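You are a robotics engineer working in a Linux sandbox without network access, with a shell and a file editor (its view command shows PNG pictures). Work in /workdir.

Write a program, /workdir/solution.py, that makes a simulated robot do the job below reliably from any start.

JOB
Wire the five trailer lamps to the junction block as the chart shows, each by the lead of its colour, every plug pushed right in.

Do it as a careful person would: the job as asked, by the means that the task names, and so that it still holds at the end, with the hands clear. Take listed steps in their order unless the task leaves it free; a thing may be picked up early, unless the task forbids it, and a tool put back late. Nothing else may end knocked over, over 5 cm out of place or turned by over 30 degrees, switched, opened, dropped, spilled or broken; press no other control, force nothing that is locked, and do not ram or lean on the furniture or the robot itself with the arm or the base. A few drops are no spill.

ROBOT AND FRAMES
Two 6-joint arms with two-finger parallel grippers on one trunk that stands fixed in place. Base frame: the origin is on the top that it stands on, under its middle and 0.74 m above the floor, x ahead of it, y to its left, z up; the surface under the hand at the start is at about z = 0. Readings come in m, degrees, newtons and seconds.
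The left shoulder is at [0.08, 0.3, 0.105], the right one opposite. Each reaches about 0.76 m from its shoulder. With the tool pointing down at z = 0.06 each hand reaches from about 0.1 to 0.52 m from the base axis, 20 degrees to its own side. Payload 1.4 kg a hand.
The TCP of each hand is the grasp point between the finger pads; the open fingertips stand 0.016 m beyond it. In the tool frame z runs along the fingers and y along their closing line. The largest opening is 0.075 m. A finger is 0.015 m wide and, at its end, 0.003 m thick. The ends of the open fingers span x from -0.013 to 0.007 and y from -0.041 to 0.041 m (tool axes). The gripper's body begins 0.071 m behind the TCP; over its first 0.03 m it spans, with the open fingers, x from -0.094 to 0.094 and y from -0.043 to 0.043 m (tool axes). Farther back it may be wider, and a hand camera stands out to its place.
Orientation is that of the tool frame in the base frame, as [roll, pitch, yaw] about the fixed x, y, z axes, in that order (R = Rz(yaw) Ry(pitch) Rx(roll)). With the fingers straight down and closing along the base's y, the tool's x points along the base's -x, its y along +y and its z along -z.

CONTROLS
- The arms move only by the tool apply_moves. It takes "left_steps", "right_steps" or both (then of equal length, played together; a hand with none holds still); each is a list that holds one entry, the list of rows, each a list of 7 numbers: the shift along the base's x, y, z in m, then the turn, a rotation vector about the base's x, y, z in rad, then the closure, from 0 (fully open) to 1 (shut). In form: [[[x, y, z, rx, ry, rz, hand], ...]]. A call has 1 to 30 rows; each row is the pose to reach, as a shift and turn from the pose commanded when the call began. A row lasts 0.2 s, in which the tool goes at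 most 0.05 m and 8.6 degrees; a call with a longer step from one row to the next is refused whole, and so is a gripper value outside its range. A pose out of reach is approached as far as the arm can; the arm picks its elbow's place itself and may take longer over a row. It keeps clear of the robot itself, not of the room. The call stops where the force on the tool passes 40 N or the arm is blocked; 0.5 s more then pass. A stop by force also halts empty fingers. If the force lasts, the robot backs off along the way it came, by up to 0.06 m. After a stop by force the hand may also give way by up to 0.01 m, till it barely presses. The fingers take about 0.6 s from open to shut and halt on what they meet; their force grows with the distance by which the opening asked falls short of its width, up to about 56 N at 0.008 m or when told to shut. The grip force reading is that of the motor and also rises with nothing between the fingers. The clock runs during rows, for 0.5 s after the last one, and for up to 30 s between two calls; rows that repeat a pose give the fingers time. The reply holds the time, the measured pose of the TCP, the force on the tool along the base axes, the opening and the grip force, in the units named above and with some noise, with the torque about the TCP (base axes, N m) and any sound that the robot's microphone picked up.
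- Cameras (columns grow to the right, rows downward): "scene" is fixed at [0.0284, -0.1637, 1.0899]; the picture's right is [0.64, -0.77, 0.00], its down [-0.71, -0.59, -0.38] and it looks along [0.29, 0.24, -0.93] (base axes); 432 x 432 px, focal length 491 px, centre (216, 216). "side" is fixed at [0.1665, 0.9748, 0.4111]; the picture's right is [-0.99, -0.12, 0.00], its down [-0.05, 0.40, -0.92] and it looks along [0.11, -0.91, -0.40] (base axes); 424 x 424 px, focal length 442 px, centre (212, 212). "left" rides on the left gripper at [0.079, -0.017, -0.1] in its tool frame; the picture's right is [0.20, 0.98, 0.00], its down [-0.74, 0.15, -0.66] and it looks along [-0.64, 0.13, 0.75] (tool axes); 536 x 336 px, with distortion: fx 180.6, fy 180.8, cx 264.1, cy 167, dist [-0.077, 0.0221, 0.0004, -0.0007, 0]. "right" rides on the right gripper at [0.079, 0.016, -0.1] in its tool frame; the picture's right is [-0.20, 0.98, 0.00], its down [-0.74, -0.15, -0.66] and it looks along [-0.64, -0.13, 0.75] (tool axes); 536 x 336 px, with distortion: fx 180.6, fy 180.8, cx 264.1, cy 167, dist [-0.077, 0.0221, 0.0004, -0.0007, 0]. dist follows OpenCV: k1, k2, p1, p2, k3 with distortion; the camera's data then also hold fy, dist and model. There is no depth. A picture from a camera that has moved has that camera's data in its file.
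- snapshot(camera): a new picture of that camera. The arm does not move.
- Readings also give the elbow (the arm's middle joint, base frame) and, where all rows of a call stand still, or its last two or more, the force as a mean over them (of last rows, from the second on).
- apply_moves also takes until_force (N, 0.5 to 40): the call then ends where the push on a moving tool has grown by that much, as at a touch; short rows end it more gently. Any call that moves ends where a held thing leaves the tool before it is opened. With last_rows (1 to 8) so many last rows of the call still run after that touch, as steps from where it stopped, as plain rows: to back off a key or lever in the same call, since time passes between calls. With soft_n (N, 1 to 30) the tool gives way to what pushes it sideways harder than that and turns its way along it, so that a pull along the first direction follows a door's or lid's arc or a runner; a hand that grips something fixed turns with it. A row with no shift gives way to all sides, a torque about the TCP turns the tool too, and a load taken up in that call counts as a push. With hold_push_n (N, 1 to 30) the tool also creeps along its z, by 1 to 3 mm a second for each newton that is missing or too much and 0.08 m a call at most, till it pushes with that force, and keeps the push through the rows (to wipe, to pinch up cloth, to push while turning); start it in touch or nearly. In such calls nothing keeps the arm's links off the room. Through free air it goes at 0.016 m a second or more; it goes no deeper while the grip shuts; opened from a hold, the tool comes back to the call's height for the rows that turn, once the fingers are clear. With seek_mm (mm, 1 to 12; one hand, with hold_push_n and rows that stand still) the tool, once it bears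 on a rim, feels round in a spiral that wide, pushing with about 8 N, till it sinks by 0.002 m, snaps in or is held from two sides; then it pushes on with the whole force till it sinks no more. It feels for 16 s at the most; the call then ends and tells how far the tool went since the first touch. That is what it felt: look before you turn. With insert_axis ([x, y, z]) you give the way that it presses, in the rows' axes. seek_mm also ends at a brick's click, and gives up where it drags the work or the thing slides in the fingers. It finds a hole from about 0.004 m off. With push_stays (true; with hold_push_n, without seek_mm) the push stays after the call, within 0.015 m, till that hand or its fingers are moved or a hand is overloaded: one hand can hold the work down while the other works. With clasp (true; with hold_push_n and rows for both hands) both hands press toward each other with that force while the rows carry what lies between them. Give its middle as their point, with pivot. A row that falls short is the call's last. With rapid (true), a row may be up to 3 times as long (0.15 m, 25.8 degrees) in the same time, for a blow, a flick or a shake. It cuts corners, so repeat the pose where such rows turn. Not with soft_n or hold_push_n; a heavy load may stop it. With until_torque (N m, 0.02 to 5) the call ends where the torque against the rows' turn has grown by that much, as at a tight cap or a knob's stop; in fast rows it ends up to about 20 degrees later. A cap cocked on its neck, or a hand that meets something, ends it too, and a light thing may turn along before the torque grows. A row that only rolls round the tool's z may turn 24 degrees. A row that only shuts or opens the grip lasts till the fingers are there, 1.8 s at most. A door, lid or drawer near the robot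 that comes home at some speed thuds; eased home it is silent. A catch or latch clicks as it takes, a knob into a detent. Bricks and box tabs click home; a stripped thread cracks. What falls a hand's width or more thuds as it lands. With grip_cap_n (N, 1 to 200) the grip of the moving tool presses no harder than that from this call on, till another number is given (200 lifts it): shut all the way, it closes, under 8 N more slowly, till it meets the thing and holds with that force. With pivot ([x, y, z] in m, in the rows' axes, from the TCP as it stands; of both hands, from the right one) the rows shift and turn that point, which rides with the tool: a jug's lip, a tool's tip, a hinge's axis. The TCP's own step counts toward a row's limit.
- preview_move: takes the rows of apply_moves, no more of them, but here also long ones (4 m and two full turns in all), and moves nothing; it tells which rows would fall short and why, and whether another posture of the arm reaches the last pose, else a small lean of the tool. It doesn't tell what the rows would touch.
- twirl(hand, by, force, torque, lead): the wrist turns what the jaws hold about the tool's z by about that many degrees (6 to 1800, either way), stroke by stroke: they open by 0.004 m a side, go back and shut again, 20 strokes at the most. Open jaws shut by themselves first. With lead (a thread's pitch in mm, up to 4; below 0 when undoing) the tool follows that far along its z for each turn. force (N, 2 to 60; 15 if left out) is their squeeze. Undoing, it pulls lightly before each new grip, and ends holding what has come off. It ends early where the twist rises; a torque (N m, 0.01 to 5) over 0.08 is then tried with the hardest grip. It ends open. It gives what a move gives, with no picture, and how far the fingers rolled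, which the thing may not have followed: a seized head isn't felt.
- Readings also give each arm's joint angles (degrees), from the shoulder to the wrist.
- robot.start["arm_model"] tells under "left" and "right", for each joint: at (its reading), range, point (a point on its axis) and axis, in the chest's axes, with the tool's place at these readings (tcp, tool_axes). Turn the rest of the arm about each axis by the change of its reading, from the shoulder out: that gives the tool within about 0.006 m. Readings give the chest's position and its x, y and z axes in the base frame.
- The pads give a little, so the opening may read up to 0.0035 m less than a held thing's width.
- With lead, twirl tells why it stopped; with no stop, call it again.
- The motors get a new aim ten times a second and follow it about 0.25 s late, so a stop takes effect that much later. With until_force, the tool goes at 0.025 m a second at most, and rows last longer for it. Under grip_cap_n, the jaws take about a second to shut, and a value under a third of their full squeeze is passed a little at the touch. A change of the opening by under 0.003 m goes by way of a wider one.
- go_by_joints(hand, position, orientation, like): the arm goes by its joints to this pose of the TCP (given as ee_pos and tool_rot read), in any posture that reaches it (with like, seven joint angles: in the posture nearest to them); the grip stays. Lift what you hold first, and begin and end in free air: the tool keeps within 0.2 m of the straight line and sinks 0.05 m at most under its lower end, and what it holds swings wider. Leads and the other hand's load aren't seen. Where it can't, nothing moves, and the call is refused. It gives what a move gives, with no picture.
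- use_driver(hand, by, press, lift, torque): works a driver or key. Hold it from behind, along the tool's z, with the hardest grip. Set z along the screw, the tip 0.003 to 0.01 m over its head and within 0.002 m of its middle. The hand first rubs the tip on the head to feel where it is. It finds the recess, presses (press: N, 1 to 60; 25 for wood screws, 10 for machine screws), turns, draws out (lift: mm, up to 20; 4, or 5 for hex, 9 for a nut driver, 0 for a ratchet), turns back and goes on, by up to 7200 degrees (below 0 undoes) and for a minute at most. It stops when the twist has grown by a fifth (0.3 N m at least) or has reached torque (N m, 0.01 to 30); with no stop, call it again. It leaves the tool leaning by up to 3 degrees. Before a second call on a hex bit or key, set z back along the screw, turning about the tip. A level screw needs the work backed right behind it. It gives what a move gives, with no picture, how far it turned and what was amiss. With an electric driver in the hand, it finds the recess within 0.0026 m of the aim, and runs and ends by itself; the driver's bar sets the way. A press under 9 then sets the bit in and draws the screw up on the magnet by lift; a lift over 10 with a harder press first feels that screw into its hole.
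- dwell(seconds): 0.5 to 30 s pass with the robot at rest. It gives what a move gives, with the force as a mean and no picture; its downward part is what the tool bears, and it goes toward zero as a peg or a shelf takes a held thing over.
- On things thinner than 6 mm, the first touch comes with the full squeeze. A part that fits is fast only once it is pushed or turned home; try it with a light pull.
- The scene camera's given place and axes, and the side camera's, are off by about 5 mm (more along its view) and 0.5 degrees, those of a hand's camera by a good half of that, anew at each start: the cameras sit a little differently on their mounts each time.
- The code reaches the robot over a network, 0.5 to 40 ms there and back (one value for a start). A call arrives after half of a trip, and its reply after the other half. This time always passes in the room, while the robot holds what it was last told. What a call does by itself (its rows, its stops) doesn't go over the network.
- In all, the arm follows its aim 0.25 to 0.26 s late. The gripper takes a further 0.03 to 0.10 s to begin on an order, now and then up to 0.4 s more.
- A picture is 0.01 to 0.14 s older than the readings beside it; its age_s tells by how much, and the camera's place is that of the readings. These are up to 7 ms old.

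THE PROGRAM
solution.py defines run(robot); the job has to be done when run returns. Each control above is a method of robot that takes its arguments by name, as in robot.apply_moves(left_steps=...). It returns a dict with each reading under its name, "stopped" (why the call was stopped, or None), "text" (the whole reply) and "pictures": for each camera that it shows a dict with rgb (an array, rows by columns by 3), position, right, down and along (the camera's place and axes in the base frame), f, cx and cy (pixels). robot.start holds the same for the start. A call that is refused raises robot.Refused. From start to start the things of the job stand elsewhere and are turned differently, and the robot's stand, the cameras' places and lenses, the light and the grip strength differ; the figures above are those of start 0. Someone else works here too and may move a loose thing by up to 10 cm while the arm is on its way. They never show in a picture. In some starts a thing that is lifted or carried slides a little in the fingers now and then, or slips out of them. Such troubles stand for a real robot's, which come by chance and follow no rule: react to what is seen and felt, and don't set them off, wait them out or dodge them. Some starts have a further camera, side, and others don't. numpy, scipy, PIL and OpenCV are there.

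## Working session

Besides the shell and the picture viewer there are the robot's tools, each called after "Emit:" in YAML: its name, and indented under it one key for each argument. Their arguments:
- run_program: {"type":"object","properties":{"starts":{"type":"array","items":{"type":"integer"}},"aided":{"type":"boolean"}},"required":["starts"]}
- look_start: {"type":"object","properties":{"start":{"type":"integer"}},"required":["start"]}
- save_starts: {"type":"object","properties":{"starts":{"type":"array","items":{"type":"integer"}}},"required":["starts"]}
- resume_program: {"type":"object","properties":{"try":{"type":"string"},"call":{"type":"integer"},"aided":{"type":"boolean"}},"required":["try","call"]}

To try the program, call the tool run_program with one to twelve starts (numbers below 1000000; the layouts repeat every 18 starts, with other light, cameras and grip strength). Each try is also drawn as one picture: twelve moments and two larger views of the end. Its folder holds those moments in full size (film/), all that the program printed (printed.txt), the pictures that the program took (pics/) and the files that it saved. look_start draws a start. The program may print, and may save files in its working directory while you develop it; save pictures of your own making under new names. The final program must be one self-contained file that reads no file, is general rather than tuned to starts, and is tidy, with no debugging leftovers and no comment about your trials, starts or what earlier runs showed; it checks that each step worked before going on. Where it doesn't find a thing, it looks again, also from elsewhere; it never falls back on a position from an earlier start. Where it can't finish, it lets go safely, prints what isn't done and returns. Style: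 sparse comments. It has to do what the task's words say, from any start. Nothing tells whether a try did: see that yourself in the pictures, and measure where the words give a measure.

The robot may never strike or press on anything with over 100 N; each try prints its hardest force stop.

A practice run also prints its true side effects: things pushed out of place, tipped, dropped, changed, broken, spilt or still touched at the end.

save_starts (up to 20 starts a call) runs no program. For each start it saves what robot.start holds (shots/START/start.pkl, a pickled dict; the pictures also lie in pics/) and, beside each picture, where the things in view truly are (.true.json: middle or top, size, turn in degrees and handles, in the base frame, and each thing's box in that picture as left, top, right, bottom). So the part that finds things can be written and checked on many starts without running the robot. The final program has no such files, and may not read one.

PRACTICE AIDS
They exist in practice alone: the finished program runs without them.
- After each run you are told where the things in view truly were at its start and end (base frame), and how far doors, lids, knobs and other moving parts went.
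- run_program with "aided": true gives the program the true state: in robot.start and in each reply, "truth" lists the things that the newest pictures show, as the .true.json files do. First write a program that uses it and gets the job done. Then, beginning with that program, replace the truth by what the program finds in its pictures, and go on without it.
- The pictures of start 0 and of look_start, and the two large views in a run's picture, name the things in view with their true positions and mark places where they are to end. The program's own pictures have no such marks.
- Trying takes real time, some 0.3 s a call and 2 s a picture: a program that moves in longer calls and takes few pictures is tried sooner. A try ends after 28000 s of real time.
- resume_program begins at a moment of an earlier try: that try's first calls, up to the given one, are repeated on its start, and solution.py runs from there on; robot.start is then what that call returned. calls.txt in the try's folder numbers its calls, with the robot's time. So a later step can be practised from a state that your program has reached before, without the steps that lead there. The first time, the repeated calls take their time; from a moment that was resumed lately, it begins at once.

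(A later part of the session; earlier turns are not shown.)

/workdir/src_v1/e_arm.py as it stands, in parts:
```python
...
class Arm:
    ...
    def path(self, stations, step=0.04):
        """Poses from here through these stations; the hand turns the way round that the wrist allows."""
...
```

Emit:
run_program:
  starts: [109,111,115,116,118,121,123,124,125]
  aided: false

```text
start 109: the program ran to its end; ended at 750 s after 651 calls; force stops 0; side effects: none; picture: runs/012_start109/film.png
truly, at the start (base frame, m): yellow lead middle [0.391, -0.013, 0.003]; yellow plug middle [0.394, 0.288, 0.007], turned -12.0 degrees; yellow plug middle [0.387, -0.313, 0.007], turned -3.0 degrees; white lead middle [0.168, 0.053, 0.005]; white plug middle [0.196, 0.352, 0.007], turned -179.0 degrees; white plug middle [0.162, -0.245, 0.007], turned 9.0 degrees; brown lead middle [0.378, 0.14, 0.003]; brown plug middle [0.37, 0.441, 0.007], turned 25.0 degrees; brown plug middle [0.374, -0.16, 0.007], turned 17.0 degrees; green lead middle [0.184, 0.111, 0.005]; green plug middle [0.131, 0.404, 0.007], turned 179.0 degrees; green plug middle [0.259, -0.18, 0.007], turned 10.0 degrees; blue lead middle [0.318, 0.102, 0.003]; blue plug middle [0.339, 0.402, 0.007], turned -146.0 degrees; blue plug middle [0.297, -0.198, 0.007], turned -9.0 degrees; wiring chart middle [0.65, 0.043, 0.133], turned -92.0 degrees
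truly, at the end (base frame, m): yellow lead middle [0.327, 0.214, 0.016]; yellow plug middle [0.416, 0.41, 0.034], turned 88.0 degrees; yellow plug middle [0.416, 0.18, 0.034], turned -93.0 degrees; white lead middle [0.267, 0.021, 0.018]; white plug middle [0.416, 0.14, 0.034], turned 90.0 degrees; white plug middle [0.416, -0.085, 0.034], turned 90.0 degrees; brown lead middle [0.285, 0.221, 0.015]; brown plug middle [0.416, 0.285, 0.033], turned -88.0 degrees; brown plug middle [0.416, 0.1, 0.033], turned 98.0 degrees; green lead middle [0.293, -0.133, 0.017]; green plug middle [0.416, 0.06, 0.034], turned 90.0 degrees; green plug middle [0.416, -0.33, 0.034], turned 90.0 degrees; blue lead middle [0.294, -0.03, 0.017]; blue plug middle [0.416, 0.02, 0.034], turned 95.0 degrees; blue plug middle [0.416, -0.205, 0.034], turned -90.0 degrees
All ten plugs are in.

start 111: the program ran to its end; ended at 726 s after 598 calls; force stops 0; side effects: none; picture: runs/012_start111/film.png
truly, at the start (base frame, m): yellow lead middle [0.368, -0.037, 0.003]; yellow plug middle [0.387, 0.261, 0.007], turned -177.0 degrees; yellow plug middle [0.35, -0.337, 0.007], turned -3.0 degrees; white lead middle [0.169, 0.113, 0.003]; white plug middle [0.183, 0.414, 0.007], turned -2.0 degrees; white plug middle [0.157, -0.187, 0.007], turned -5.0 degrees; brown lead middle [0.365, 0.171, 0.006]; brown plug middle [0.37, 0.47, 0.007], turned 2.0 degrees; brown plug middle [0.333, -0.128, 0.007], turned 176.0 degrees; green lead middle [0.361, 0.038, 0.004]; green plug middle [0.333, 0.328, 0.007], turned -11.0 degrees; green plug middle [0.396, -0.252, 0.007], turned -11.0 degrees; blue lead middle [0.317, 0.09, 0.003]; blue plug middle [0.364, 0.387, 0.007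], turned -167.0 degrees; blue plug middle [0.269, -0.207, 0.007], turned -25.0 degrees; wiring chart middle [0.643, 0.007, 0.133], turned -89.0 degrees
truly, at the end (base frame, m): yellow lead middle [0.332, 0.219, 0.013]; yellow plug middle [0.416, 0.41, 0.034], turned 90.0 degrees; yellow plug middle [0.416, 0.18, 0.034], turned -91.0 degrees; white lead middle [0.267, 0.027, 0.015]; white plug middle [0.416, 0.14, 0.034], turned -112.0 degrees; white plug middle [0.416, -0.085, 0.035], turned 37.0 degrees; brown lead middle [0.29, 0.18, 0.018]; brown plug middle [0.416, 0.285, 0.035], turned -33.0 degrees; brown plug middle [0.416, 0.1, 0.034], turned -90.0 degrees; green lead middle [0.314, -0.118, 0.02]; green plug middle [0.416, 0.06, 0.034], turned 138.0 degrees; green plug middle [0.416, -0.33, 0.034], turned 90.0 degrees; blue lead middle [0.316, -0.014, 0.018]; blue plug middle [0.416, 0.02, 0.034], turned -142.0 degrees; blue plug middle [0.416, -0.205, 0.034], turned -88.0 degrees
All ten plugs are in.

start 115: the program ran to its end; ended at 1093 s after 914 calls; force stops 0; side effects: none; picture: runs/012_start115/film.png
truly, at the start (base frame, m): yellow lead middle [0.335, -0.017, 0.003]; yellow plug middle [0.301, 0.28, 0.007], turned -111.0 degrees; yellow plug middle [0.369, -0.313, 0.007], turned -24.0 degrees; white lead middle [0.192, 0.074, 0.005]; white plug middle [0.215, 0.364, 0.007], turned 14.0 degrees; white plug middle [0.117, -0.213, 0.007], turned 173.0 degrees; brown lead middle [0.331, 0.109, 0.004]; brown plug middle [0.321, 0.409, 0.007], turned 10.0 degrees; brown plug middle [0.334, -0.192, 0.007], turned 179.0 degrees; green lead middle [0.176, 0.086, 0.003]; green plug middle [0.116, 0.378, 0.007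], turned -25.0 degrees; green plug middle [0.237, -0.206, 0.007], turned -83.0 degrees; blue lead middle [0.276, 0.056, 0.003]; blue plug middle [0.256, 0.356, 0.007], turned -153.0 degrees; blue plug middle [0.297, -0.244, 0.007], turned 1.0 degrees; wiring chart middle [0.657, 0.074, 0.133], turned -90.0 degrees
truly, at the end (base frame, m): yellow lead middle [0.315, 0.217, 0.017]; yellow plug middle [0.416, 0.41, 0.034], turned -87.0 degrees; yellow plug middle [0.416, 0.18, 0.034], turned -91.0 degrees; white lead middle [0.344, -0.026, 0.016]; white plug middle [0.416, 0.14, 0.033], turned -88.0 degrees; white plug middle [0.416, -0.085, 0.034], turned 111.0 degrees; brown lead middle [0.268, 0.17, 0.012]; brown plug middle [0.416, 0.285, 0.034], turned 35.0 degrees; brown plug middle [0.416, 0.1, 0.034], turned 53.0 degrees; green lead middle [0.292, -0.13, 0.014]; green plug middle [0.416, 0.06, 0.034], turned 91.0 degrees; green plug middle [0.416, -0.33, 0.033], turned -149.0 degrees; blue lead middle [0.287, -0.043, 0.013]; blue plug middle [0.416, 0.02, 0.034], turned -106.0 degrees; blue plug middle [0.416, -0.205, 0.034], turned 159.0 degrees
All ten plugs are in.

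start 116: the program ran to its end; ended at 1036 s after 841 calls; force stops 0; side effects: none; picture: runs/012_start116/film.png
truly, at the start (base frame, m): yellow lead middle [0.206, 0.078, 0.003]; yellow plug middle [0.205, 0.379, 0.007], turned 35.0 degrees; yellow plug middle [0.207, -0.222, 0.007], turned -24.0 degrees; white lead middle [0.117, 0.106, 0.003]; white plug middle [0.119, 0.407, 0.007], turned 11.0 degrees; white plug middle [0.118, -0.195, 0.007], turned 3.0 degrees; brown lead middle [0.283, 0.032, 0.003]; brown plug middle [0.272, 0.332, 0.007], turned 65.0 degrees; brown plug middle [0.292, -0.269, 0.007], turned 52.0 degrees; green lead middle [0.13, -0.085, 0.003]; blue lead middle [0.22, -0.085, 0.003]; wiring chart middle [0.543, -0.02, 0.133], turned -90.0 degrees
truly, at the end (base frame, m): yellow lead middle [0.175, 0.21, 0.014]; yellow plug middle [0.316, 0.36, 0.034], turned -76.0 degrees; yellow plug middle [0.316, 0.13, 0.034], turned -89.0 degrees; white lead middle [0.185, -0.069, 0.018]; white plug middle [0.316, 0.09, 0.034], turned 94.0 degrees; white plug middle [0.316, -0.135, 0.033], turned -103.0 degrees; brown lead middle [0.187, 0.09, 0.013]; brown plug middle [0.316, 0.235, 0.033], turned 2.0 degrees; brown plug middle [0.316, 0.05, 0.035], turned 80.0 degrees; green lead middle [0.193, -0.173, 0.017]; green plug middle [0.316, 0.01, 0.034], turned -66.0 degrees; green plug middle [0.316, -0.38, 0.034], turned -109.0 degrees; blue lead middle [0.179, -0.122, 0.013]; blue plug middle [0.316, -0.03, 0.034], turned 45.0 degrees; blue plug middle [0.316, -0.255, 0.034], turned -160.0 degrees
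All ten plugs are in.

start 118: the program ran to its end; ended at 1149 s after 931 calls; force stops 0; side effects: none; picture: runs/012_start118/film.png
truly, at the start (base frame, m): yellow lead middle [0.368, 0.045, 0.003]; yellow plug middle [0.394, 0.342, 0.007], turned -160.0 degrees; yellow plug middle [0.35, -0.254, 0.007], turned -12.0 degrees; white lead middle [0.246, 0.229, 0.004]; white plug middle [0.284, 0.527, 0.007], turned -10.0 degrees; white plug middle [0.219, -0.07, 0.007], turned 180.0 degrees; brown lead middle [0.353, 0.172, 0.004]; brown plug middle [0.364, 0.449, 0.007], turned -37.0 degrees; brown plug middle [0.401, -0.109, 0.007], turned -13.0 degrees; green lead middle [0.188, 0.073, 0.003]; green plug middle [0.225, 0.372, 0.007], turned -100.0 degrees; green plug middle [0.152, -0.225, 0.007], turned -10.0 degrees; blue lead middle [0.251, 0.165, 0.003]; blue plug middle [0.202, 0.46, 0.007], turned 24.0 degrees; blue plug middle [0.282, -0.131, 0.007], turned -3.0 degrees
truly, at the end (base frame, m): yellow lead middle [0.324, 0.266, 0.025]; yellow plug middle [0.416, 0.46, 0.034], turned 90.0 degrees; yellow plug middle [0.416, 0.23, 0.034], turned -90.0 degrees; white lead middle [0.278, 0.095, 0.013]; white plug middle [0.416, 0.19, 0.034], turned 39.0 degrees; white plug middle [0.416, -0.035, 0.034], turned -151.0 degrees; brown lead middle [0.291, 0.204, 0.014]; brown plug middle [0.415, 0.335, 0.033], turned 54.0 degrees; brown plug middle [0.416, 0.15, 0.034], turned -89.0 degrees; green lead middle [0.308, -0.056, 0.018]; green plug middle [0.416, 0.11, 0.034], turned -2.0 degrees; green plug middle [0.416, -0.28, 0.034], turned 69.0 degrees; blue lead middle [0.283, 0.001, 0.015]; blue plug middle [0.416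, 0.07, 0.034], turned 86.0 degrees; blue plug middle [0.416, -0.155, 0.034], turned 70.0 degrees
All ten plugs are in.

start 121: the program ran to its end; ended at 709 s after 603 calls; force stops 0; side effects: none; picture: runs/012_start121/film.png
truly, at the start (base frame, m): yellow lead middle [0.368, 0.148, 0.005]; yellow plug middle [0.323, 0.445, 0.007], turned 157.0 degrees; yellow plug middle [0.434, -0.144, 0.019], turned 111.0 degrees; white lead middle [0.193, 0.142, 0.004]; white plug middle [0.172, 0.441, 0.007], turned 24.0 degrees; white plug middle [0.272, -0.14, 0.007], turned -58.0 degrees; brown lead middle [0.385, -0.045, 0.003]; brown plug middle [0.369, 0.255, 0.007], turned 40.0 degrees; brown plug middle [0.403, -0.345, 0.007], turned 84.0 degrees; green lead middle [0.365, -0.133, 0.005]; green plug middle [0.416, 0.162, 0.007], turned -164.0 degrees; green plug middle [0.302, -0.427, 0.007], turned -10.0 degrees; blue lead middle [0.237, 0.048, 0.003]; blue plug middle [0.297, 0.344, 0.007], turned 70.0 degrees; blue plug middle [0.175, -0.246, 0.007], turned 34.0 degrees; wiring chart middle [0.654, 0.04, 0.133], turned -90.0 degrees
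truly, at the end (base frame, m): yellow lead middle [0.339, 0.212, 0.017]; yellow plug middle [0.416, 0.41, 0.034], turned -113.0 degrees; yellow plug middle [0.416, 0.18, 0.034], turned -88.0 degrees; white lead middle [0.283, 0.081, 0.017]; white plug middle [0.416, 0.14, 0.035], turned -124.0 degrees; white plug middle [0.416, -0.085, 0.034], turned 137.0 degrees; brown lead middle [0.316, 0.133, 0.017]; brown plug middle [0.416, 0.285, 0.034], turned 90.0 degrees; brown plug middle [0.416, 0.1, 0.034], turned 96.0 degrees; green lead middle [0.3, -0.119, 0.012]; green plug middle [0.416, 0.06, 0.034], turned 87.0 degrees; green plug middle [0.415, -0.33, 0.033], turned -141.0 degrees; blue lead middle [0.269, -0.077, 0.014]; blue plug middle [0.416, 0.02, 0.034], turned 117.0 degrees; blue plug middle [0.416, -0.205, 0.034], turned 89.0 degrees
All ten plugs are in.

start 123: the program ran to its end; ended at 829 s after 706 calls; force stops 0; side effects: none; picture: runs/012_start123/film.png
truly, at the start (base frame, m): yellow lead middle [0.381, -0.084, 0.003]; yellow plug middle [0.385, 0.217, 0.007], turned -39.0 degrees; yellow plug middle [0.376, -0.384, 0.007], turned -4.0 degrees; white lead middle [0.229, 0.177, 0.004]; white plug middle [0.276, 0.472, 0.007], turned -19.0 degrees; white plug middle [0.18, -0.117, 0.007], turned -179.0 degrees; brown lead middle [0.398, 0.019, 0.003]; brown plug middle [0.402, 0.32, 0.007], turned -5.0 degrees; brown plug middle [0.393, -0.282, 0.007], turned -4.0 degrees; green lead middle [0.178, 0.124, 0.003]; green plug middle [0.105, 0.415, 0.007], turned -1.0 degrees; green plug middle [0.243, -0.169, 0.007], turned -15.0 degrees; blue lead middle [0.248, 0.002, 0.004]; blue plug middle [0.204,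 0.297, 0.007], turned -29.0 degrees; blue plug middle [0.281, -0.296, 0.007], turned -112.0 degrees; wiring chart middle [0.649, 0.04, 0.133], turned -91.0 degrees
truly, at the end (base frame, m): yellow lead middle [0.283, 0.306, 0.017]; yellow plug middle [0.416, 0.41, 0.034], turned 106.0 degrees; yellow plug middle [0.416, 0.18, 0.034], turned -104.0 degrees; white lead middle [0.273, 0.06, 0.014]; white plug middle [0.416, 0.14, 0.034], turned -121.0 degrees; white plug middle [0.416, -0.085, 0.034], turned 13.0 degrees; brown lead middle [0.329, 0.131, 0.013]; brown plug middle [0.416, 0.285, 0.034], turned 90.0 degrees; brown plug middle [0.416, 0.1, 0.034], turned 88.0 degrees; green lead middle [0.291, -0.134, 0.016]; green plug middle [0.416, 0.06, 0.034], turned 83.0 degrees; green plug middle [0.416, -0.33, 0.034], turned 108.0 degrees; blue lead middle [0.295, -0.03, 0.016]; blue plug middle [0.416, 0.02, 0.034], turned 75.0 degrees; blue plug middle [0.416, -0.205, 0.034], turned 85.0 degrees
All ten plugs are in.

start 124: the program ran to its end; ended at 1248 s after 1040 calls; force stops 0; side effects: none; picture: runs/012_start124/film.png
truly, at the start (base frame, m): yellow lead middle [0.314, -0.11, 0.009]; yellow plug middle [0.262, 0.178, 0.007], turned 175.0 degrees; yellow plug middle [0.288, -0.39, 0.008], turned -114.0 degrees; white lead middle [0.131, 0.054, 0.003]; white plug middle [0.128, 0.355, 0.007], turned 1.0 degrees; white plug middle [0.134, -0.247, 0.007], turned -2.0 degrees; brown lead middle [0.303, 0.023, 0.003]; brown plug middle [0.276, 0.322, 0.007], turned -3.0 degrees; brown plug middle [0.335, -0.275, 0.007], turned -142.0 degrees; green lead middle [0.277, -0.202, 0.004]; green plug middle [0.339,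 0.088, 0.007], turned -168.0 degrees; green plug middle [0.22, -0.496, 0.007], turned -40.0 degrees; blue lead middle [0.277, -0.173, 0.004]; blue plug middle [0.242, 0.121, 0.007], turned -14.0 degrees; blue plug middle [0.325, -0.469, 0.007], turned -11.0 degrees; wiring chart middle [0.604, -0.06, 0.133], turned -90.0 degrees
truly, at the end (base frame, m): yellow lead middle [0.271, 0.111, 0.016]; yellow plug middle [0.366, 0.31, 0.034], turned 73.0 degrees; yellow plug middle [0.366, 0.08, 0.034], turned 89.0 degrees; white lead middle [0.216, -0.066, 0.02]; white plug middle [0.366, 0.04, 0.034], turned 118.0 degrees; white plug middle [0.366, -0.185, 0.034], turned 90.0 degrees; brown lead middle [0.238, 0.077, 0.016]; brown plug middle [0.366, 0.185, 0.034], turned 90.0 degrees; brown plug middle [0.366, 0.0, 0.034], turned -15.0 degrees; green lead middle [0.278, -0.195, 0.014]; green plug middle [0.366, -0.04, 0.034], turned 89.0 degrees; green plug middle [0.366, -0.43, 0.034], turned -142.0 degrees; blue lead middle [0.263, -0.138, 0.016]; blue plug middle [0.366, -0.08, 0.034], turned 88.0 degrees; blue plug middle [0.366, -0.305, 0.034], turned -136.0 degrees
All ten plugs are in.

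start 125: the program ran to its end; ended at 703 s after 610 calls; force stops 0; side effects: none; picture: runs/012_start125/film.png
truly, at the start (base frame, m): yellow lead middle [0.316, -0.153, 0.003]; yellow plug middle [0.321, 0.148, 0.007], turned -39.0 degrees; yellow plug middle [0.31, -0.453, 0.007], turned -4.0 degrees; white lead middle [0.187, 0.069, 0.003]; white plug middle [0.164, 0.369, 0.007], turned 11.0 degrees; white plug middle [0.209, -0.232, 0.007], turned 10.0 degrees; brown lead middle [0.378, -0.082, 0.003]; brown plug middle [0.378, 0.219, 0.007], turned -4.0 degrees; brown plug middle [0.378, -0.382, 0.007], turned -3.0 degrees; green lead middle [0.181, -0.065, 0.003]; green plug middle [0.21, -0.364, 0.007], turned 6.0 degrees; blue lead middle [0.268, -0.038, 0.003]; blue plug middle [0.239, 0.262, 0.007], turned -136.0 degrees; blue plug middle [0.297, -0.337, 0.007], turned 1.0 degrees; wiring chart middle [0.655, -0.085, 0.133], turned -91.0 degrees
truly, at the end (base frame, m): yellow lead middle [0.332, 0.109, 0.019]; yellow plug middle [0.416, 0.31, 0.034], turned -71.0 degrees; yellow plug middle [0.416, 0.08, 0.035], turned 28.0 degrees; white lead middle [0.274, -0.036, 0.016]; white plug middle [0.416, 0.04, 0.034], turned -90.0 degrees; white plug middle [0.416, -0.185, 0.034], turned -93.0 degrees; brown lead middle [0.315, 0.012, 0.023]; brown plug middle [0.416, 0.185, 0.034], turned 88.0 degrees; brown plug middle [0.416, 0.0, 0.034], turned 90.0 degrees; green lead middle [0.299, -0.215, 0.015]; green plug middle [0.416, -0.04, 0.034], turned -88.0 degrees; green plug middle [0.416, -0.43, 0.033], turned -153.0 degrees; blue lead middle [0.296, -0.127, 0.021]; blue plug middle [0.416, -0.08, 0.034], turned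 -71.0 degrees; blue plug middle [0.415, -0.305, 0.035], turned 63.0 degrees
All ten plugs are in.
```

```bash
cd /workdir; ls runs/012_start124; head -c 700 runs/012_start124/calls.txt; echo; for d in runs/012_*; do echo $d $(for w in "left the tool" pop blocked snap thud; do echo -n "$w:$(grep -c "$w" $d/calls.txt) "; done); done; cmp solution.py final_v6.py
```

```text
calls.txt
film
film.png
pics
printed.txt
solution.py
1 2.0 s apply_moves
2 2.0 s snapshot
3 4.0 s apply_moves
4 4.0 s snapshot
5 4.1 s snapshot
6 4.1 s snapshot
7 8.5 s apply_moves
8 8.5 s snapshot
9 10.8 s apply_moves
10 10.8 s snapshot
11 13.3 s apply_moves
12 13.3 s snapshot
13 16.4 s apply_moves
14 19.9 s apply_moves
15 19.9 s snapshot
16 22.9 s apply_moves
17 22.9 s snapshot
18 25.4 s apply_moves
19 25.4 s snapshot
20 28.2 s apply_moves
21 29.9 s snapshot
22 29.9 s snapshot
23 29.9 s snapshot
24 30.4 s snapshot
25 40.6 s apply_moves
26 40.6 s snapshot
27 42.3 s apply_moves
28 42.3 s snapshot
29 43.3 s apply_moves
30 43.3 s snapshot
31 44.7 s apply_moves
32 44.7 s snapshot
33 45.7 s apply_moves
34 45.7 s snapshot
35 46.7 s apply_moves
36 4
runs/012_start109 left the tool:0 pop:0 blocked:0 snap:200 thud:0
runs/012_start111 left the tool:0 pop:0 blocked:0 snap:185 thud:0
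runs/012_start115 left the tool:0 pop:0 blocked:0 snap:388 thud:0
runs/012_start116 left the tool:0 pop:0 blocked:0 snap:325 thud:0
runs/012_start118 left the tool:0 pop:0 blocked:0 snap:296 thud:0
runs/012_start121 left the tool:0 pop:0 blocked:0 snap:185 thud:0
runs/012_start123 left the tool:0 pop:0 blocked:0 snap:210 thud:0
runs/012_start124 left the tool:0 pop:0 blocked:0 snap:351 thud:0
runs/012_start125 left the tool:0 pop:0 blocked:0 snap:191 thud:0
```

Emit:
run_program:
  starts: [108,110,112,113,114,117,119,120,122]
  aided: false

```text
start 108: the program ran to its end; ended at 704 s after 597 calls; force stops 0; side effects: none; picture: runs/013_start108/film.png
truly, at the start (base frame, m): yellow lead middle [0.389, 0.022, 0.003]; yellow plug middle [0.396, 0.323, 0.007], turned -39.0 degrees; yellow plug middle [0.381, -0.279, 0.007], turned -5.0 degrees; white lead middle [0.169, 0.188, 0.003]; white plug middle [0.183, 0.488, 0.007], turned -2.0 degrees; white plug middle [0.156, -0.112, 0.007], turned -5.0 degrees; brown lead middle [0.365, 0.134, 0.003]; brown plug middle [0.366, 0.435, 0.007], turned -4.0 degrees; brown plug middle [0.363, -0.167, 0.007], turned -3.0 degrees; green lead middle [0.298, -0.081, 0.004]; green plug middle [0.245, 0.213, 0.007], turned 179.0 degrees; green plug middle [0.343, -0.376, 0.007], turned -5.0 degrees; blue lead middle [0.281, 0.121, 0.003]; blue plug middle [0.302, 0.421, 0.007], turned -152.0 degrees; blue plug middle [0.263, -0.178, 0.007], turned -79.0 degrees; wiring chart middle [0.648, 0.11, 0.133], turned -92.0 degrees
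truly, at the end (base frame, m): yellow lead middle [0.274, 0.374, 0.013]; yellow plug middle [0.416, 0.46, 0.034], turned 28.0 degrees; yellow plug middle [0.416, 0.23, 0.034], turned 92.0 degrees; white lead middle [0.267, 0.085, 0.016]; white plug middle [0.416, 0.19, 0.035], turned 131.0 degrees; white plug middle [0.416, -0.035, 0.034], turned 56.0 degrees; brown lead middle [0.306, 0.201, 0.022]; brown plug middle [0.416, 0.335, 0.034], turned -82.0 degrees; brown plug middle [0.416, 0.15, 0.034], turned -144.0 degrees; green lead middle [0.292, -0.085, 0.014]; green plug middle [0.416, 0.11, 0.034], turned 87.0 degrees; green plug middle [0.416, -0.28, 0.033], turned -156.0 degrees; blue lead middle [0.272, -0.018, 0.014]; blue plug middle [0.416, 0.07, 0.034], turned 100.0 degrees; blue plug middle [0.416, -0.155, 0.034], turned -89.0 degrees
All ten plugs are in.

start 110: the program ran to its end; ended at 955 s after 788 calls; force stops 0; side effects: none; picture: runs/013_start110/film.png
truly, at the start (base frame, m): yellow lead middle [0.335, -0.08, 0.003]; yellow plug middle [0.305, 0.219, 0.007], turned -179.0 degrees; yellow plug middle [0.369, -0.379, 0.007], turned -10.0 degrees; white lead middle [0.277, 0.148, 0.003]; white plug middle [0.337, 0.441, 0.007], turned -30.0 degrees; white plug middle [0.218, -0.146, 0.007], turned -31.0 degrees; brown lead middle [0.362, 0.012, 0.004]; brown plug middle [0.379, 0.312, 0.007], turned -178.0 degrees; brown plug middle [0.345, -0.288, 0.007], turned -95.0 degrees; green lead middle [0.203, -0.022, 0.003]; green plug middle [0.253, 0.275, 0.007], turned -17.0 degrees; green plug middle [0.153, -0.318, 0.007], turned -16.0 degrees; blue lead middle [0.269, 0.126, 0.004]; blue plug middle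 [0.273, 0.427, 0.007], turned 0.0 degrees; blue plug middle [0.263, -0.174, 0.007], turned -175.0 degrees; wiring chart middle [0.645, 0.071, 0.133], turned -90.0 degrees
truly, at the end (base frame, m): yellow lead middle [0.311, 0.226, 0.017]; yellow plug middle [0.416, 0.41, 0.035], turned 96.0 degrees; yellow plug middle [0.416, 0.18, 0.034], turned -90.0 degrees; white lead middle [0.279, 0.038, 0.014]; white plug middle [0.416, 0.14, 0.034], turned -9.0 degrees; white plug middle [0.416, -0.085, 0.034], turned 150.0 degrees; brown lead middle [0.305, 0.186, 0.017]; brown plug middle [0.416, 0.285, 0.033], turned -89.0 degrees; brown plug middle [0.416, 0.1, 0.034], turned 85.0 degrees; green lead middle [0.292, -0.133, 0.016]; green plug middle [0.416, 0.06, 0.034], turned 109.0 degrees; green plug middle [0.416, -0.33, 0.034], turned -84.0 degrees; blue lead middle [0.293, -0.033, 0.017]; blue plug middle [0.416, 0.021, 0.034], turned 108.0 degrees; blue plug middle [0.416, -0.205, 0.034], turned -179.0 degrees
All ten plugs are in.

start 112: the program ran to its end; ended at 1017 s after 835 calls; force stops 0; side effects: none; picture: runs/013_start112/film.png
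truly, at the start (base frame, m): yellow lead middle [0.354, -0.049, 0.003]; yellow plug middle [0.355, 0.252, 0.007], turned -38.0 degrees; yellow plug middle [0.353, -0.349, 0.007], turned -3.0 degrees; white lead middle [0.157, 0.132, 0.003]; white plug middle [0.173, 0.432, 0.007], turned -3.0 degrees; white plug middle [0.141, -0.168, 0.007], turned -6.0 degrees; brown lead middle [0.335, 0.113, 0.003]; brown plug middle [0.344, 0.413, 0.007], turned -6.0 degrees; brown plug middle [0.324, -0.188, 0.007], turned -5.0 degrees; green lead middle [0.173, -0.04, 0.003]; green plug middle [0.18, 0.261, 0.007], turned -4.0 degrees; green plug middle [0.167, -0.341, 0.007], turned -6.0 degrees; blue lead middle [0.258, 0.05, 0.003]; blue plug middle [0.277, 0.35, 0.007], turned -145.0 degrees; blue plug middle [0.24, -0.25, 0.007], turned -8.0 degrees; wiring chart middle [0.604, 0.04, 0.133], turned -90.0 degrees
truly, at the end (base frame, m): yellow lead middle [0.281, 0.21, 0.023]; yellow plug middle [0.366, 0.41, 0.034], turned -111.0 degrees; yellow plug middle [0.366, 0.18, 0.034], turned -89.0 degrees; white lead middle [0.24, 0.017, 0.016]; white plug middle [0.366, 0.14, 0.034], turned -92.0 degrees; white plug middle [0.366, -0.085, 0.033], turned 92.0 degrees; brown lead middle [0.232, 0.148, 0.017]; brown plug middle [0.366, 0.285, 0.033], turned -90.0 degrees; brown plug middle [0.366, 0.1, 0.034], turned -104.0 degrees; green lead middle [0.25, -0.117, 0.016]; green plug middle [0.366, 0.06, 0.034], turned -112.0 degrees; green plug middle [0.366, -0.33, 0.034], turned -131.0 degrees; blue lead middle [0.229, -0.059, 0.013]; blue plug middle [0.366, 0.02, 0.034], turned -78.0 degrees; blue plug middle [0.365, -0.205, 0.033], turned 132.0 degrees
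All ten plugs are in.

start 113: the program ran to its end; ended at 708 s after 590 calls; force stops 0; side effects: none; picture: runs/013_start113/film.png
truly, at the start (base frame, m): yellow lead middle [0.323, -0.11, 0.005]; yellow plug middle [0.266, 0.185, 0.007], turned -126.0 degrees; yellow plug middle [0.357, -0.408, 0.007], turned 5.0 degrees; white lead middle [0.202, 0.02, 0.004]; white plug middle [0.222, 0.319, 0.007], turned -6.0 degrees; white plug middle [0.182, -0.279, 0.007], turned -2.0 degrees; brown lead middle [0.307, 0.058, 0.004]; brown plug middle [0.281, 0.355, 0.007], turned -34.0 degrees; brown plug middle [0.33, -0.24, 0.007], turned -100.0 degrees; green lead middle [0.206, -0.097, 0.004]; green plug middle [0.24, 0.198, 0.007], turned -12.0 degrees; green plug middle [0.156, -0.39, 0.007], turned -24.0 degrees; blue lead middle [0.385, -0.007, 0.003]; blue plug middle [0.379, 0.294, 0.007], turned -140.0 degrees; blue plug middle [0.391, -0.308, 0.007], turned -4.0 degrees; wiring chart middle [0.654, -0.06, 0.133], turned -90.0 degrees
truly, at the end (base frame, m): yellow lead middle [0.271, 0.169, 0.015]; yellow plug middle [0.416, 0.31, 0.034], turned -25.0 degrees; yellow plug middle [0.416, 0.08, 0.034], turned 39.0 degrees; white lead middle [0.28, -0.065, 0.014]; white plug middle [0.416, 0.04, 0.034], turned 119.0 degrees; white plug middle [0.416, -0.185, 0.034], turned 64.0 degrees; brown lead middle [0.266, 0.104, 0.013]; brown plug middle [0.416, 0.185, 0.034], turned 161.0 degrees; brown plug middle [0.416, 0.0, 0.034], turned -44.0 degrees; green lead middle [0.307, -0.215, 0.015]; green plug middle [0.416, -0.04, 0.035], turned -98.0 degrees; green plug middle [0.416, -0.43, 0.033], turned -115.0 degrees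; blue lead middle [0.321, -0.131, 0.017]; blue plug middle [0.416, -0.08, 0.034], turned 108.0 degrees; blue plug middle [0.416, -0.305, 0.034], turned -89.0 degrees
All ten plugs are in.

start 114: the program ran to its end; ended at 698 s after 577 calls; force stops 0; side effects: none; picture: runs/013_start114/film.png
truly, at the start (base frame, m): yellow lead middle [0.393, -0.031, 0.004]; yellow plug middle [0.4, 0.269, 0.007], turned 170.0 degrees; yellow plug middle [0.39, -0.331, 0.007], turned 5.0 degrees; white lead middle [0.167, -0.071, 0.003]; white plug middle [0.163, 0.23, 0.007], turned 1.0 degrees; white plug middle [0.172, -0.372, 0.007], turned -2.0 degrees; brown lead middle [0.397, -0.113, 0.005]; brown plug middle [0.365, 0.186, 0.007], turned 178.0 degrees; brown plug middle [0.402, -0.411, 0.007], turned -7.0 degrees; green lead middle [0.226, -0.155, 0.003]; green plug middle [0.238, 0.145, 0.007], turned -5.0 degrees; green plug middle [0.214, -0.456, 0.007], turned -8.0 degrees; blue lead middle [0.276, -0.027, 0.003]; blue plug middle [0.267, 0.273, 0.007], turned -140.0 degrees; blue plug middle [0.286, -0.328, 0.007], turned -3.0 degrees; wiring chart middle [0.649, -0.058, 0.133], turned -92.0 degrees
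truly, at the end (base frame, m): yellow lead middle [0.322, 0.13, 0.019]; yellow plug middle [0.416, 0.31, 0.034], turned -37.0 degrees; yellow plug middle [0.416, 0.08, 0.035], turned 51.0 degrees; white lead middle [0.267, -0.076, 0.019]; white plug middle [0.415, 0.04, 0.035], turned -177.0 degrees; white plug middle [0.416, -0.185, 0.034], turned -100.0 degrees; brown lead middle [0.322, 0.001, 0.02]; brown plug middle [0.416, 0.185, 0.034], turned -89.0 degrees; brown plug middle [0.416, 0.0, 0.035], turned 5.0 degrees; green lead middle [0.294, -0.225, 0.013]; green plug middle [0.416, -0.04, 0.034], turned -180.0 degrees; green plug middle [0.416, -0.43, 0.034], turned -115.0 degrees; blue lead middle [0.296, -0.127, 0.016]; blue plug middle [0.416, -0.08, 0.034], turned 112.0 degrees; blue plug middle [0.416, -0.305, 0.034], turned -106.0 degrees
All ten plugs are in.

start 117: the program ran to its end; ended at 739 s after 634 calls; force stops 0; side effects: none; picture: runs/013_start117/film.png
truly, at the start (base frame, m): yellow lead middle [0.327, 0.023, 0.005]; yellow plug middle [0.251, 0.312, 0.007], turned -41.0 degrees; yellow plug middle [0.342, -0.273, 0.007], turned 11.0 degrees; white lead middle [0.235, 0.193, 0.003]; white plug middle [0.25, 0.493, 0.007], turned 11.0 degrees; white plug middle [0.221, -0.108, 0.007], turned 1.0 degrees; brown lead middle [0.338, 0.168, 0.003]; brown plug middle [0.334, 0.469, 0.007], turned 45.0 degrees; brown plug middle [0.321, -0.131, 0.007], turned 15.0 degrees; green lead middle [0.385, 0.13, 0.003]; green plug middle [0.377, 0.43, 0.007], turned 20.0 degrees; green plug middle [0.374, -0.169, 0.007], turned 2.0 degrees; blue lead middle [0.285, 0.175, 0.003]; blue plug middle [0.298, 0.476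, 0.007], turned -165.0 degrees; blue plug middle [0.272, -0.125, 0.007], turned -6.0 degrees
truly, at the end (base frame, m): yellow lead middle [0.34, 0.256, 0.023]; yellow plug middle [0.415, 0.46, 0.033], turned -40.0 degrees; yellow plug middle [0.416, 0.23, 0.034], turned -90.0 degrees; white lead middle [0.268, 0.067, 0.013]; white plug middle [0.416, 0.19, 0.034], turned -80.0 degrees; white plug middle [0.416, -0.035, 0.034], turned 107.0 degrees; brown lead middle [0.346, 0.154, 0.018]; brown plug middle [0.416, 0.335, 0.034], turned 91.0 degrees; brown plug middle [0.415, 0.15, 0.033], turned 133.0 degrees; green lead middle [0.329, -0.038, 0.016]; green plug middle [0.416, 0.11, 0.034], turned 62.0 degrees; green plug middle [0.416, -0.28, 0.034], turned 90.0 degrees; blue lead middle [0.295, 0.009, 0.015]; blue plug middle [0.416, 0.07, 0.034], turned -41.0 degrees; blue plug middle [0.416, -0.155, 0.034], turned 93.0 degrees
All ten plugs are in.

start 119: the program ran to its end; ended at 1694 s after 1351 calls; force stops 1, the hardest at 46 N; side effects: none; picture: runs/013_start119/film.png
truly, at the start (base frame, m): yellow lead middle [0.384, -0.063, 0.005]; yellow plug middle [0.396, 0.238, 0.007], turned 172.0 degrees; yellow plug middle [0.394, -0.363, 0.007], turned 9.0 degrees; white lead middle [0.269, 0.07, 0.003]; white plug middle [0.318, 0.367, 0.007], turned -9.0 degrees; white plug middle [0.22, -0.227, 0.007], turned -12.0 degrees; brown lead middle [0.372, 0.115, 0.005]; brown plug middle [0.356, 0.415, 0.007], turned 122.0 degrees; brown plug middle [0.379, -0.185, 0.01], turned -140.0 degrees; green lead middle [0.2, -0.002, 0.003]; green plug middle [0.229, 0.297, 0.007], turned -8.0 degrees; green plug middle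 [0.17, -0.301, 0.007], turned -11.0 degrees; blue lead middle [0.381, 0.008, 0.004]; blue plug middle [0.385, 0.308, 0.007], turned 13.0 degrees; blue plug middle [0.358, -0.291, 0.007], turned 25.0 degrees; wiring chart middle [0.646, -0.019, 0.133], turned -89.0 degrees
truly, at the end (base frame, m): yellow lead middle [0.329, 0.164, 0.024]; yellow plug middle [0.416, 0.36, 0.034], turned -90.0 degrees; yellow plug middle [0.416, 0.13, 0.034], turned -45.0 degrees; white lead middle [0.281, -0.001, 0.017]; white plug middle [0.416, 0.09, 0.035], turned -91.0 degrees; white plug middle [0.416, -0.135, 0.034], turned 88.0 degrees; brown lead middle [0.307, 0.092, 0.019]; brown plug middle [0.416, 0.235, 0.034], turned 52.0 degrees; brown plug middle [0.415, 0.05, 0.033], turned -98.0 degrees; green lead middle [0.323, -0.145, 0.014]; green plug middle [0.416, 0.011, 0.033], turned -21.0 degrees; green plug middle [0.416, -0.38, 0.034], turned -94.0 degrees; blue lead middle [0.367, -0.169, 0.016]; blue plug middle [0.416, -0.03, 0.034], turned 110.0 degrees; blue plug middle [0.415, -0.255, 0.033], turned 88.0 degrees
All ten plugs are in.

start 120: the program ran to its end; ended at 642 s after 552 calls; force stops 0; side effects: none; picture: runs/013_start120/film.png
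truly, at the start (base frame, m): yellow lead middle [0.388, 0.039, 0.003]; yellow plug middle [0.392, 0.339, 0.007], turned -39.0 degrees; yellow plug middle [0.385, -0.262, 0.007], turned -4.0 degrees; white lead middle [0.206, 0.059, 0.003]; white plug middle [0.194, 0.36, 0.007], turned 3.0 degrees; brown lead middle [0.348, 0.192, 0.003]; brown plug middle [0.34, 0.493, 0.007], turned -1.0 degrees; brown plug middle [0.356, -0.108, 0.007], turned -1.0 degrees; green lead middle [0.305, -0.017, 0.004]; green plug middle [0.3, 0.283, 0.007], turned -179.0 degrees; green plug middle [0.309, -0.317, 0.007], turned -12.0 degrees; blue lead middle [0.301, 0.107, 0.003]; blue plug middle [0.322, 0.402, 0.007], turned -50.0 degrees; wiring chart middle [0.645, -0.03, 0.133], turned -91.0 degrees
truly, at the end (base frame, m): yellow lead middle [0.329, 0.211, 0.028]; yellow plug middle [0.416, 0.41, 0.033], turned 55.0 degrees; yellow plug middle [0.416, 0.18, 0.034], turned 88.0 degrees; white lead middle [0.288, -0.025, 0.019]; white plug middle [0.416, 0.14, 0.034], turned -164.0 degrees; white plug middle [0.416, -0.085, 0.033], turned 132.0 degrees; brown lead middle [0.321, 0.2, 0.016]; brown plug middle [0.416, 0.285, 0.034], turned -25.0 degrees; brown plug middle [0.416, 0.1, 0.034], turned -90.0 degrees; green lead middle [0.301, -0.115, 0.016]; green plug middle [0.416, 0.06, 0.034], turned 113.0 degrees; blue lead middle [0.309, -0.052, 0.02]; blue plug middle [0.416, 0.02, 0.034], turned -83.0 degrees; blue plug middle [0.416, -0.205, 0.033], turned -90.0 degrees
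All ten plugs are in.

start 122: the program ran to its end; ended at 2141 s after 1658 calls; force stops 1, the hardest at 45 N; side effects: none; picture: runs/013_start122/film.png
truly, at the start (base frame, m): yellow lead middle [0.398, 0.013, 0.003]; yellow plug middle [0.395, 0.313, 0.007], turned -37.0 degrees; yellow plug middle [0.401, -0.288, 0.007], turned -3.0 degrees; white lead middle [0.206, 0.102, 0.003]; white plug middle [0.191, 0.401, 0.007], turned -170.0 degrees; white plug middle [0.226, -0.198, 0.007], turned 6.0 degrees; brown lead middle [0.345, 0.021, 0.003]; brown plug middle [0.337, 0.321, 0.007], turned -3.0 degrees; brown plug middle [0.351, -0.28, 0.007], turned -2.0 degrees; green lead middle [0.234, -0.102, 0.005]; green plug middle [0.18, 0.192, 0.007], turned 11.0 degrees; green plug middle [0.292, -0.395, 0.007], turned -168.0 degrees; blue lead middle [0.302, -0.052, 0.003]; blue plug middle [0.27, 0.247, 0.007], turned -135.0 degrees; blue plug middle [0.334, -0.351, 0.007], turned 1.0 degrees; wiring chart middle [0.647, -0.008, 0.133], turned -91.0 degrees
truly, at the end (base frame, m): yellow lead middle [0.27, 0.255, 0.012]; yellow plug middle [0.416, 0.36, 0.033], turned 83.0 degrees; yellow plug middle [0.416, 0.13, 0.035], turned -6.0 degrees; white lead middle [0.352, -0.1, 0.034]; white plug middle [0.416, 0.09, 0.034], turned -90.0 degrees; white plug middle [0.415, -0.135, 0.035], turned 94.0 degrees; brown lead middle [0.264, 0.134, 0.017]; brown plug middle [0.416, 0.235, 0.034], turned -90.0 degrees; brown plug middle [0.416, 0.05, 0.034], turned -89.0 degrees; green lead middle [0.347, -0.162, 0.026]; green plug middle [0.415, 0.01, 0.033], turned -88.0 degrees; green plug middle [0.416, -0.38, 0.034], turned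 90.0 degrees; blue lead middle [0.281, -0.109, 0.011]; blue plug middle [0.416, -0.03, 0.034], turned 62.0 degrees; blue plug middle [0.415, -0.255, 0.033], turned -130.0 degrees
All ten plugs are in.
```

```bash
cd /workdir; cmp solution.py final_v6.py && echo same
python3 - <<'E'
import glob,os,cv2,numpy as np
fs=sorted(glob.glob('runs/013_start120/pics/*.png'),key=lambda f:int(os.path.basename(f).split('_')[0]))[-6:]
print([os.path.basename(f) for f in fs])
ims=[cv2.resize(cv2.imread(f)[50:270,110:420][::-1,::-1],None,fx=1.5,fy=1.5,interpolation=cv2.INTER_CUBIC) for f in fs]
cv2.imwrite('v/e120.png',np.vstack([np.hstack(ims[:3]),np.hstack(ims[3:])]))
E
```

```text
same
['583_left.png', '586_left.png', '588_left.png', '591_right.png', '593_right.png', '595_right.png']
```

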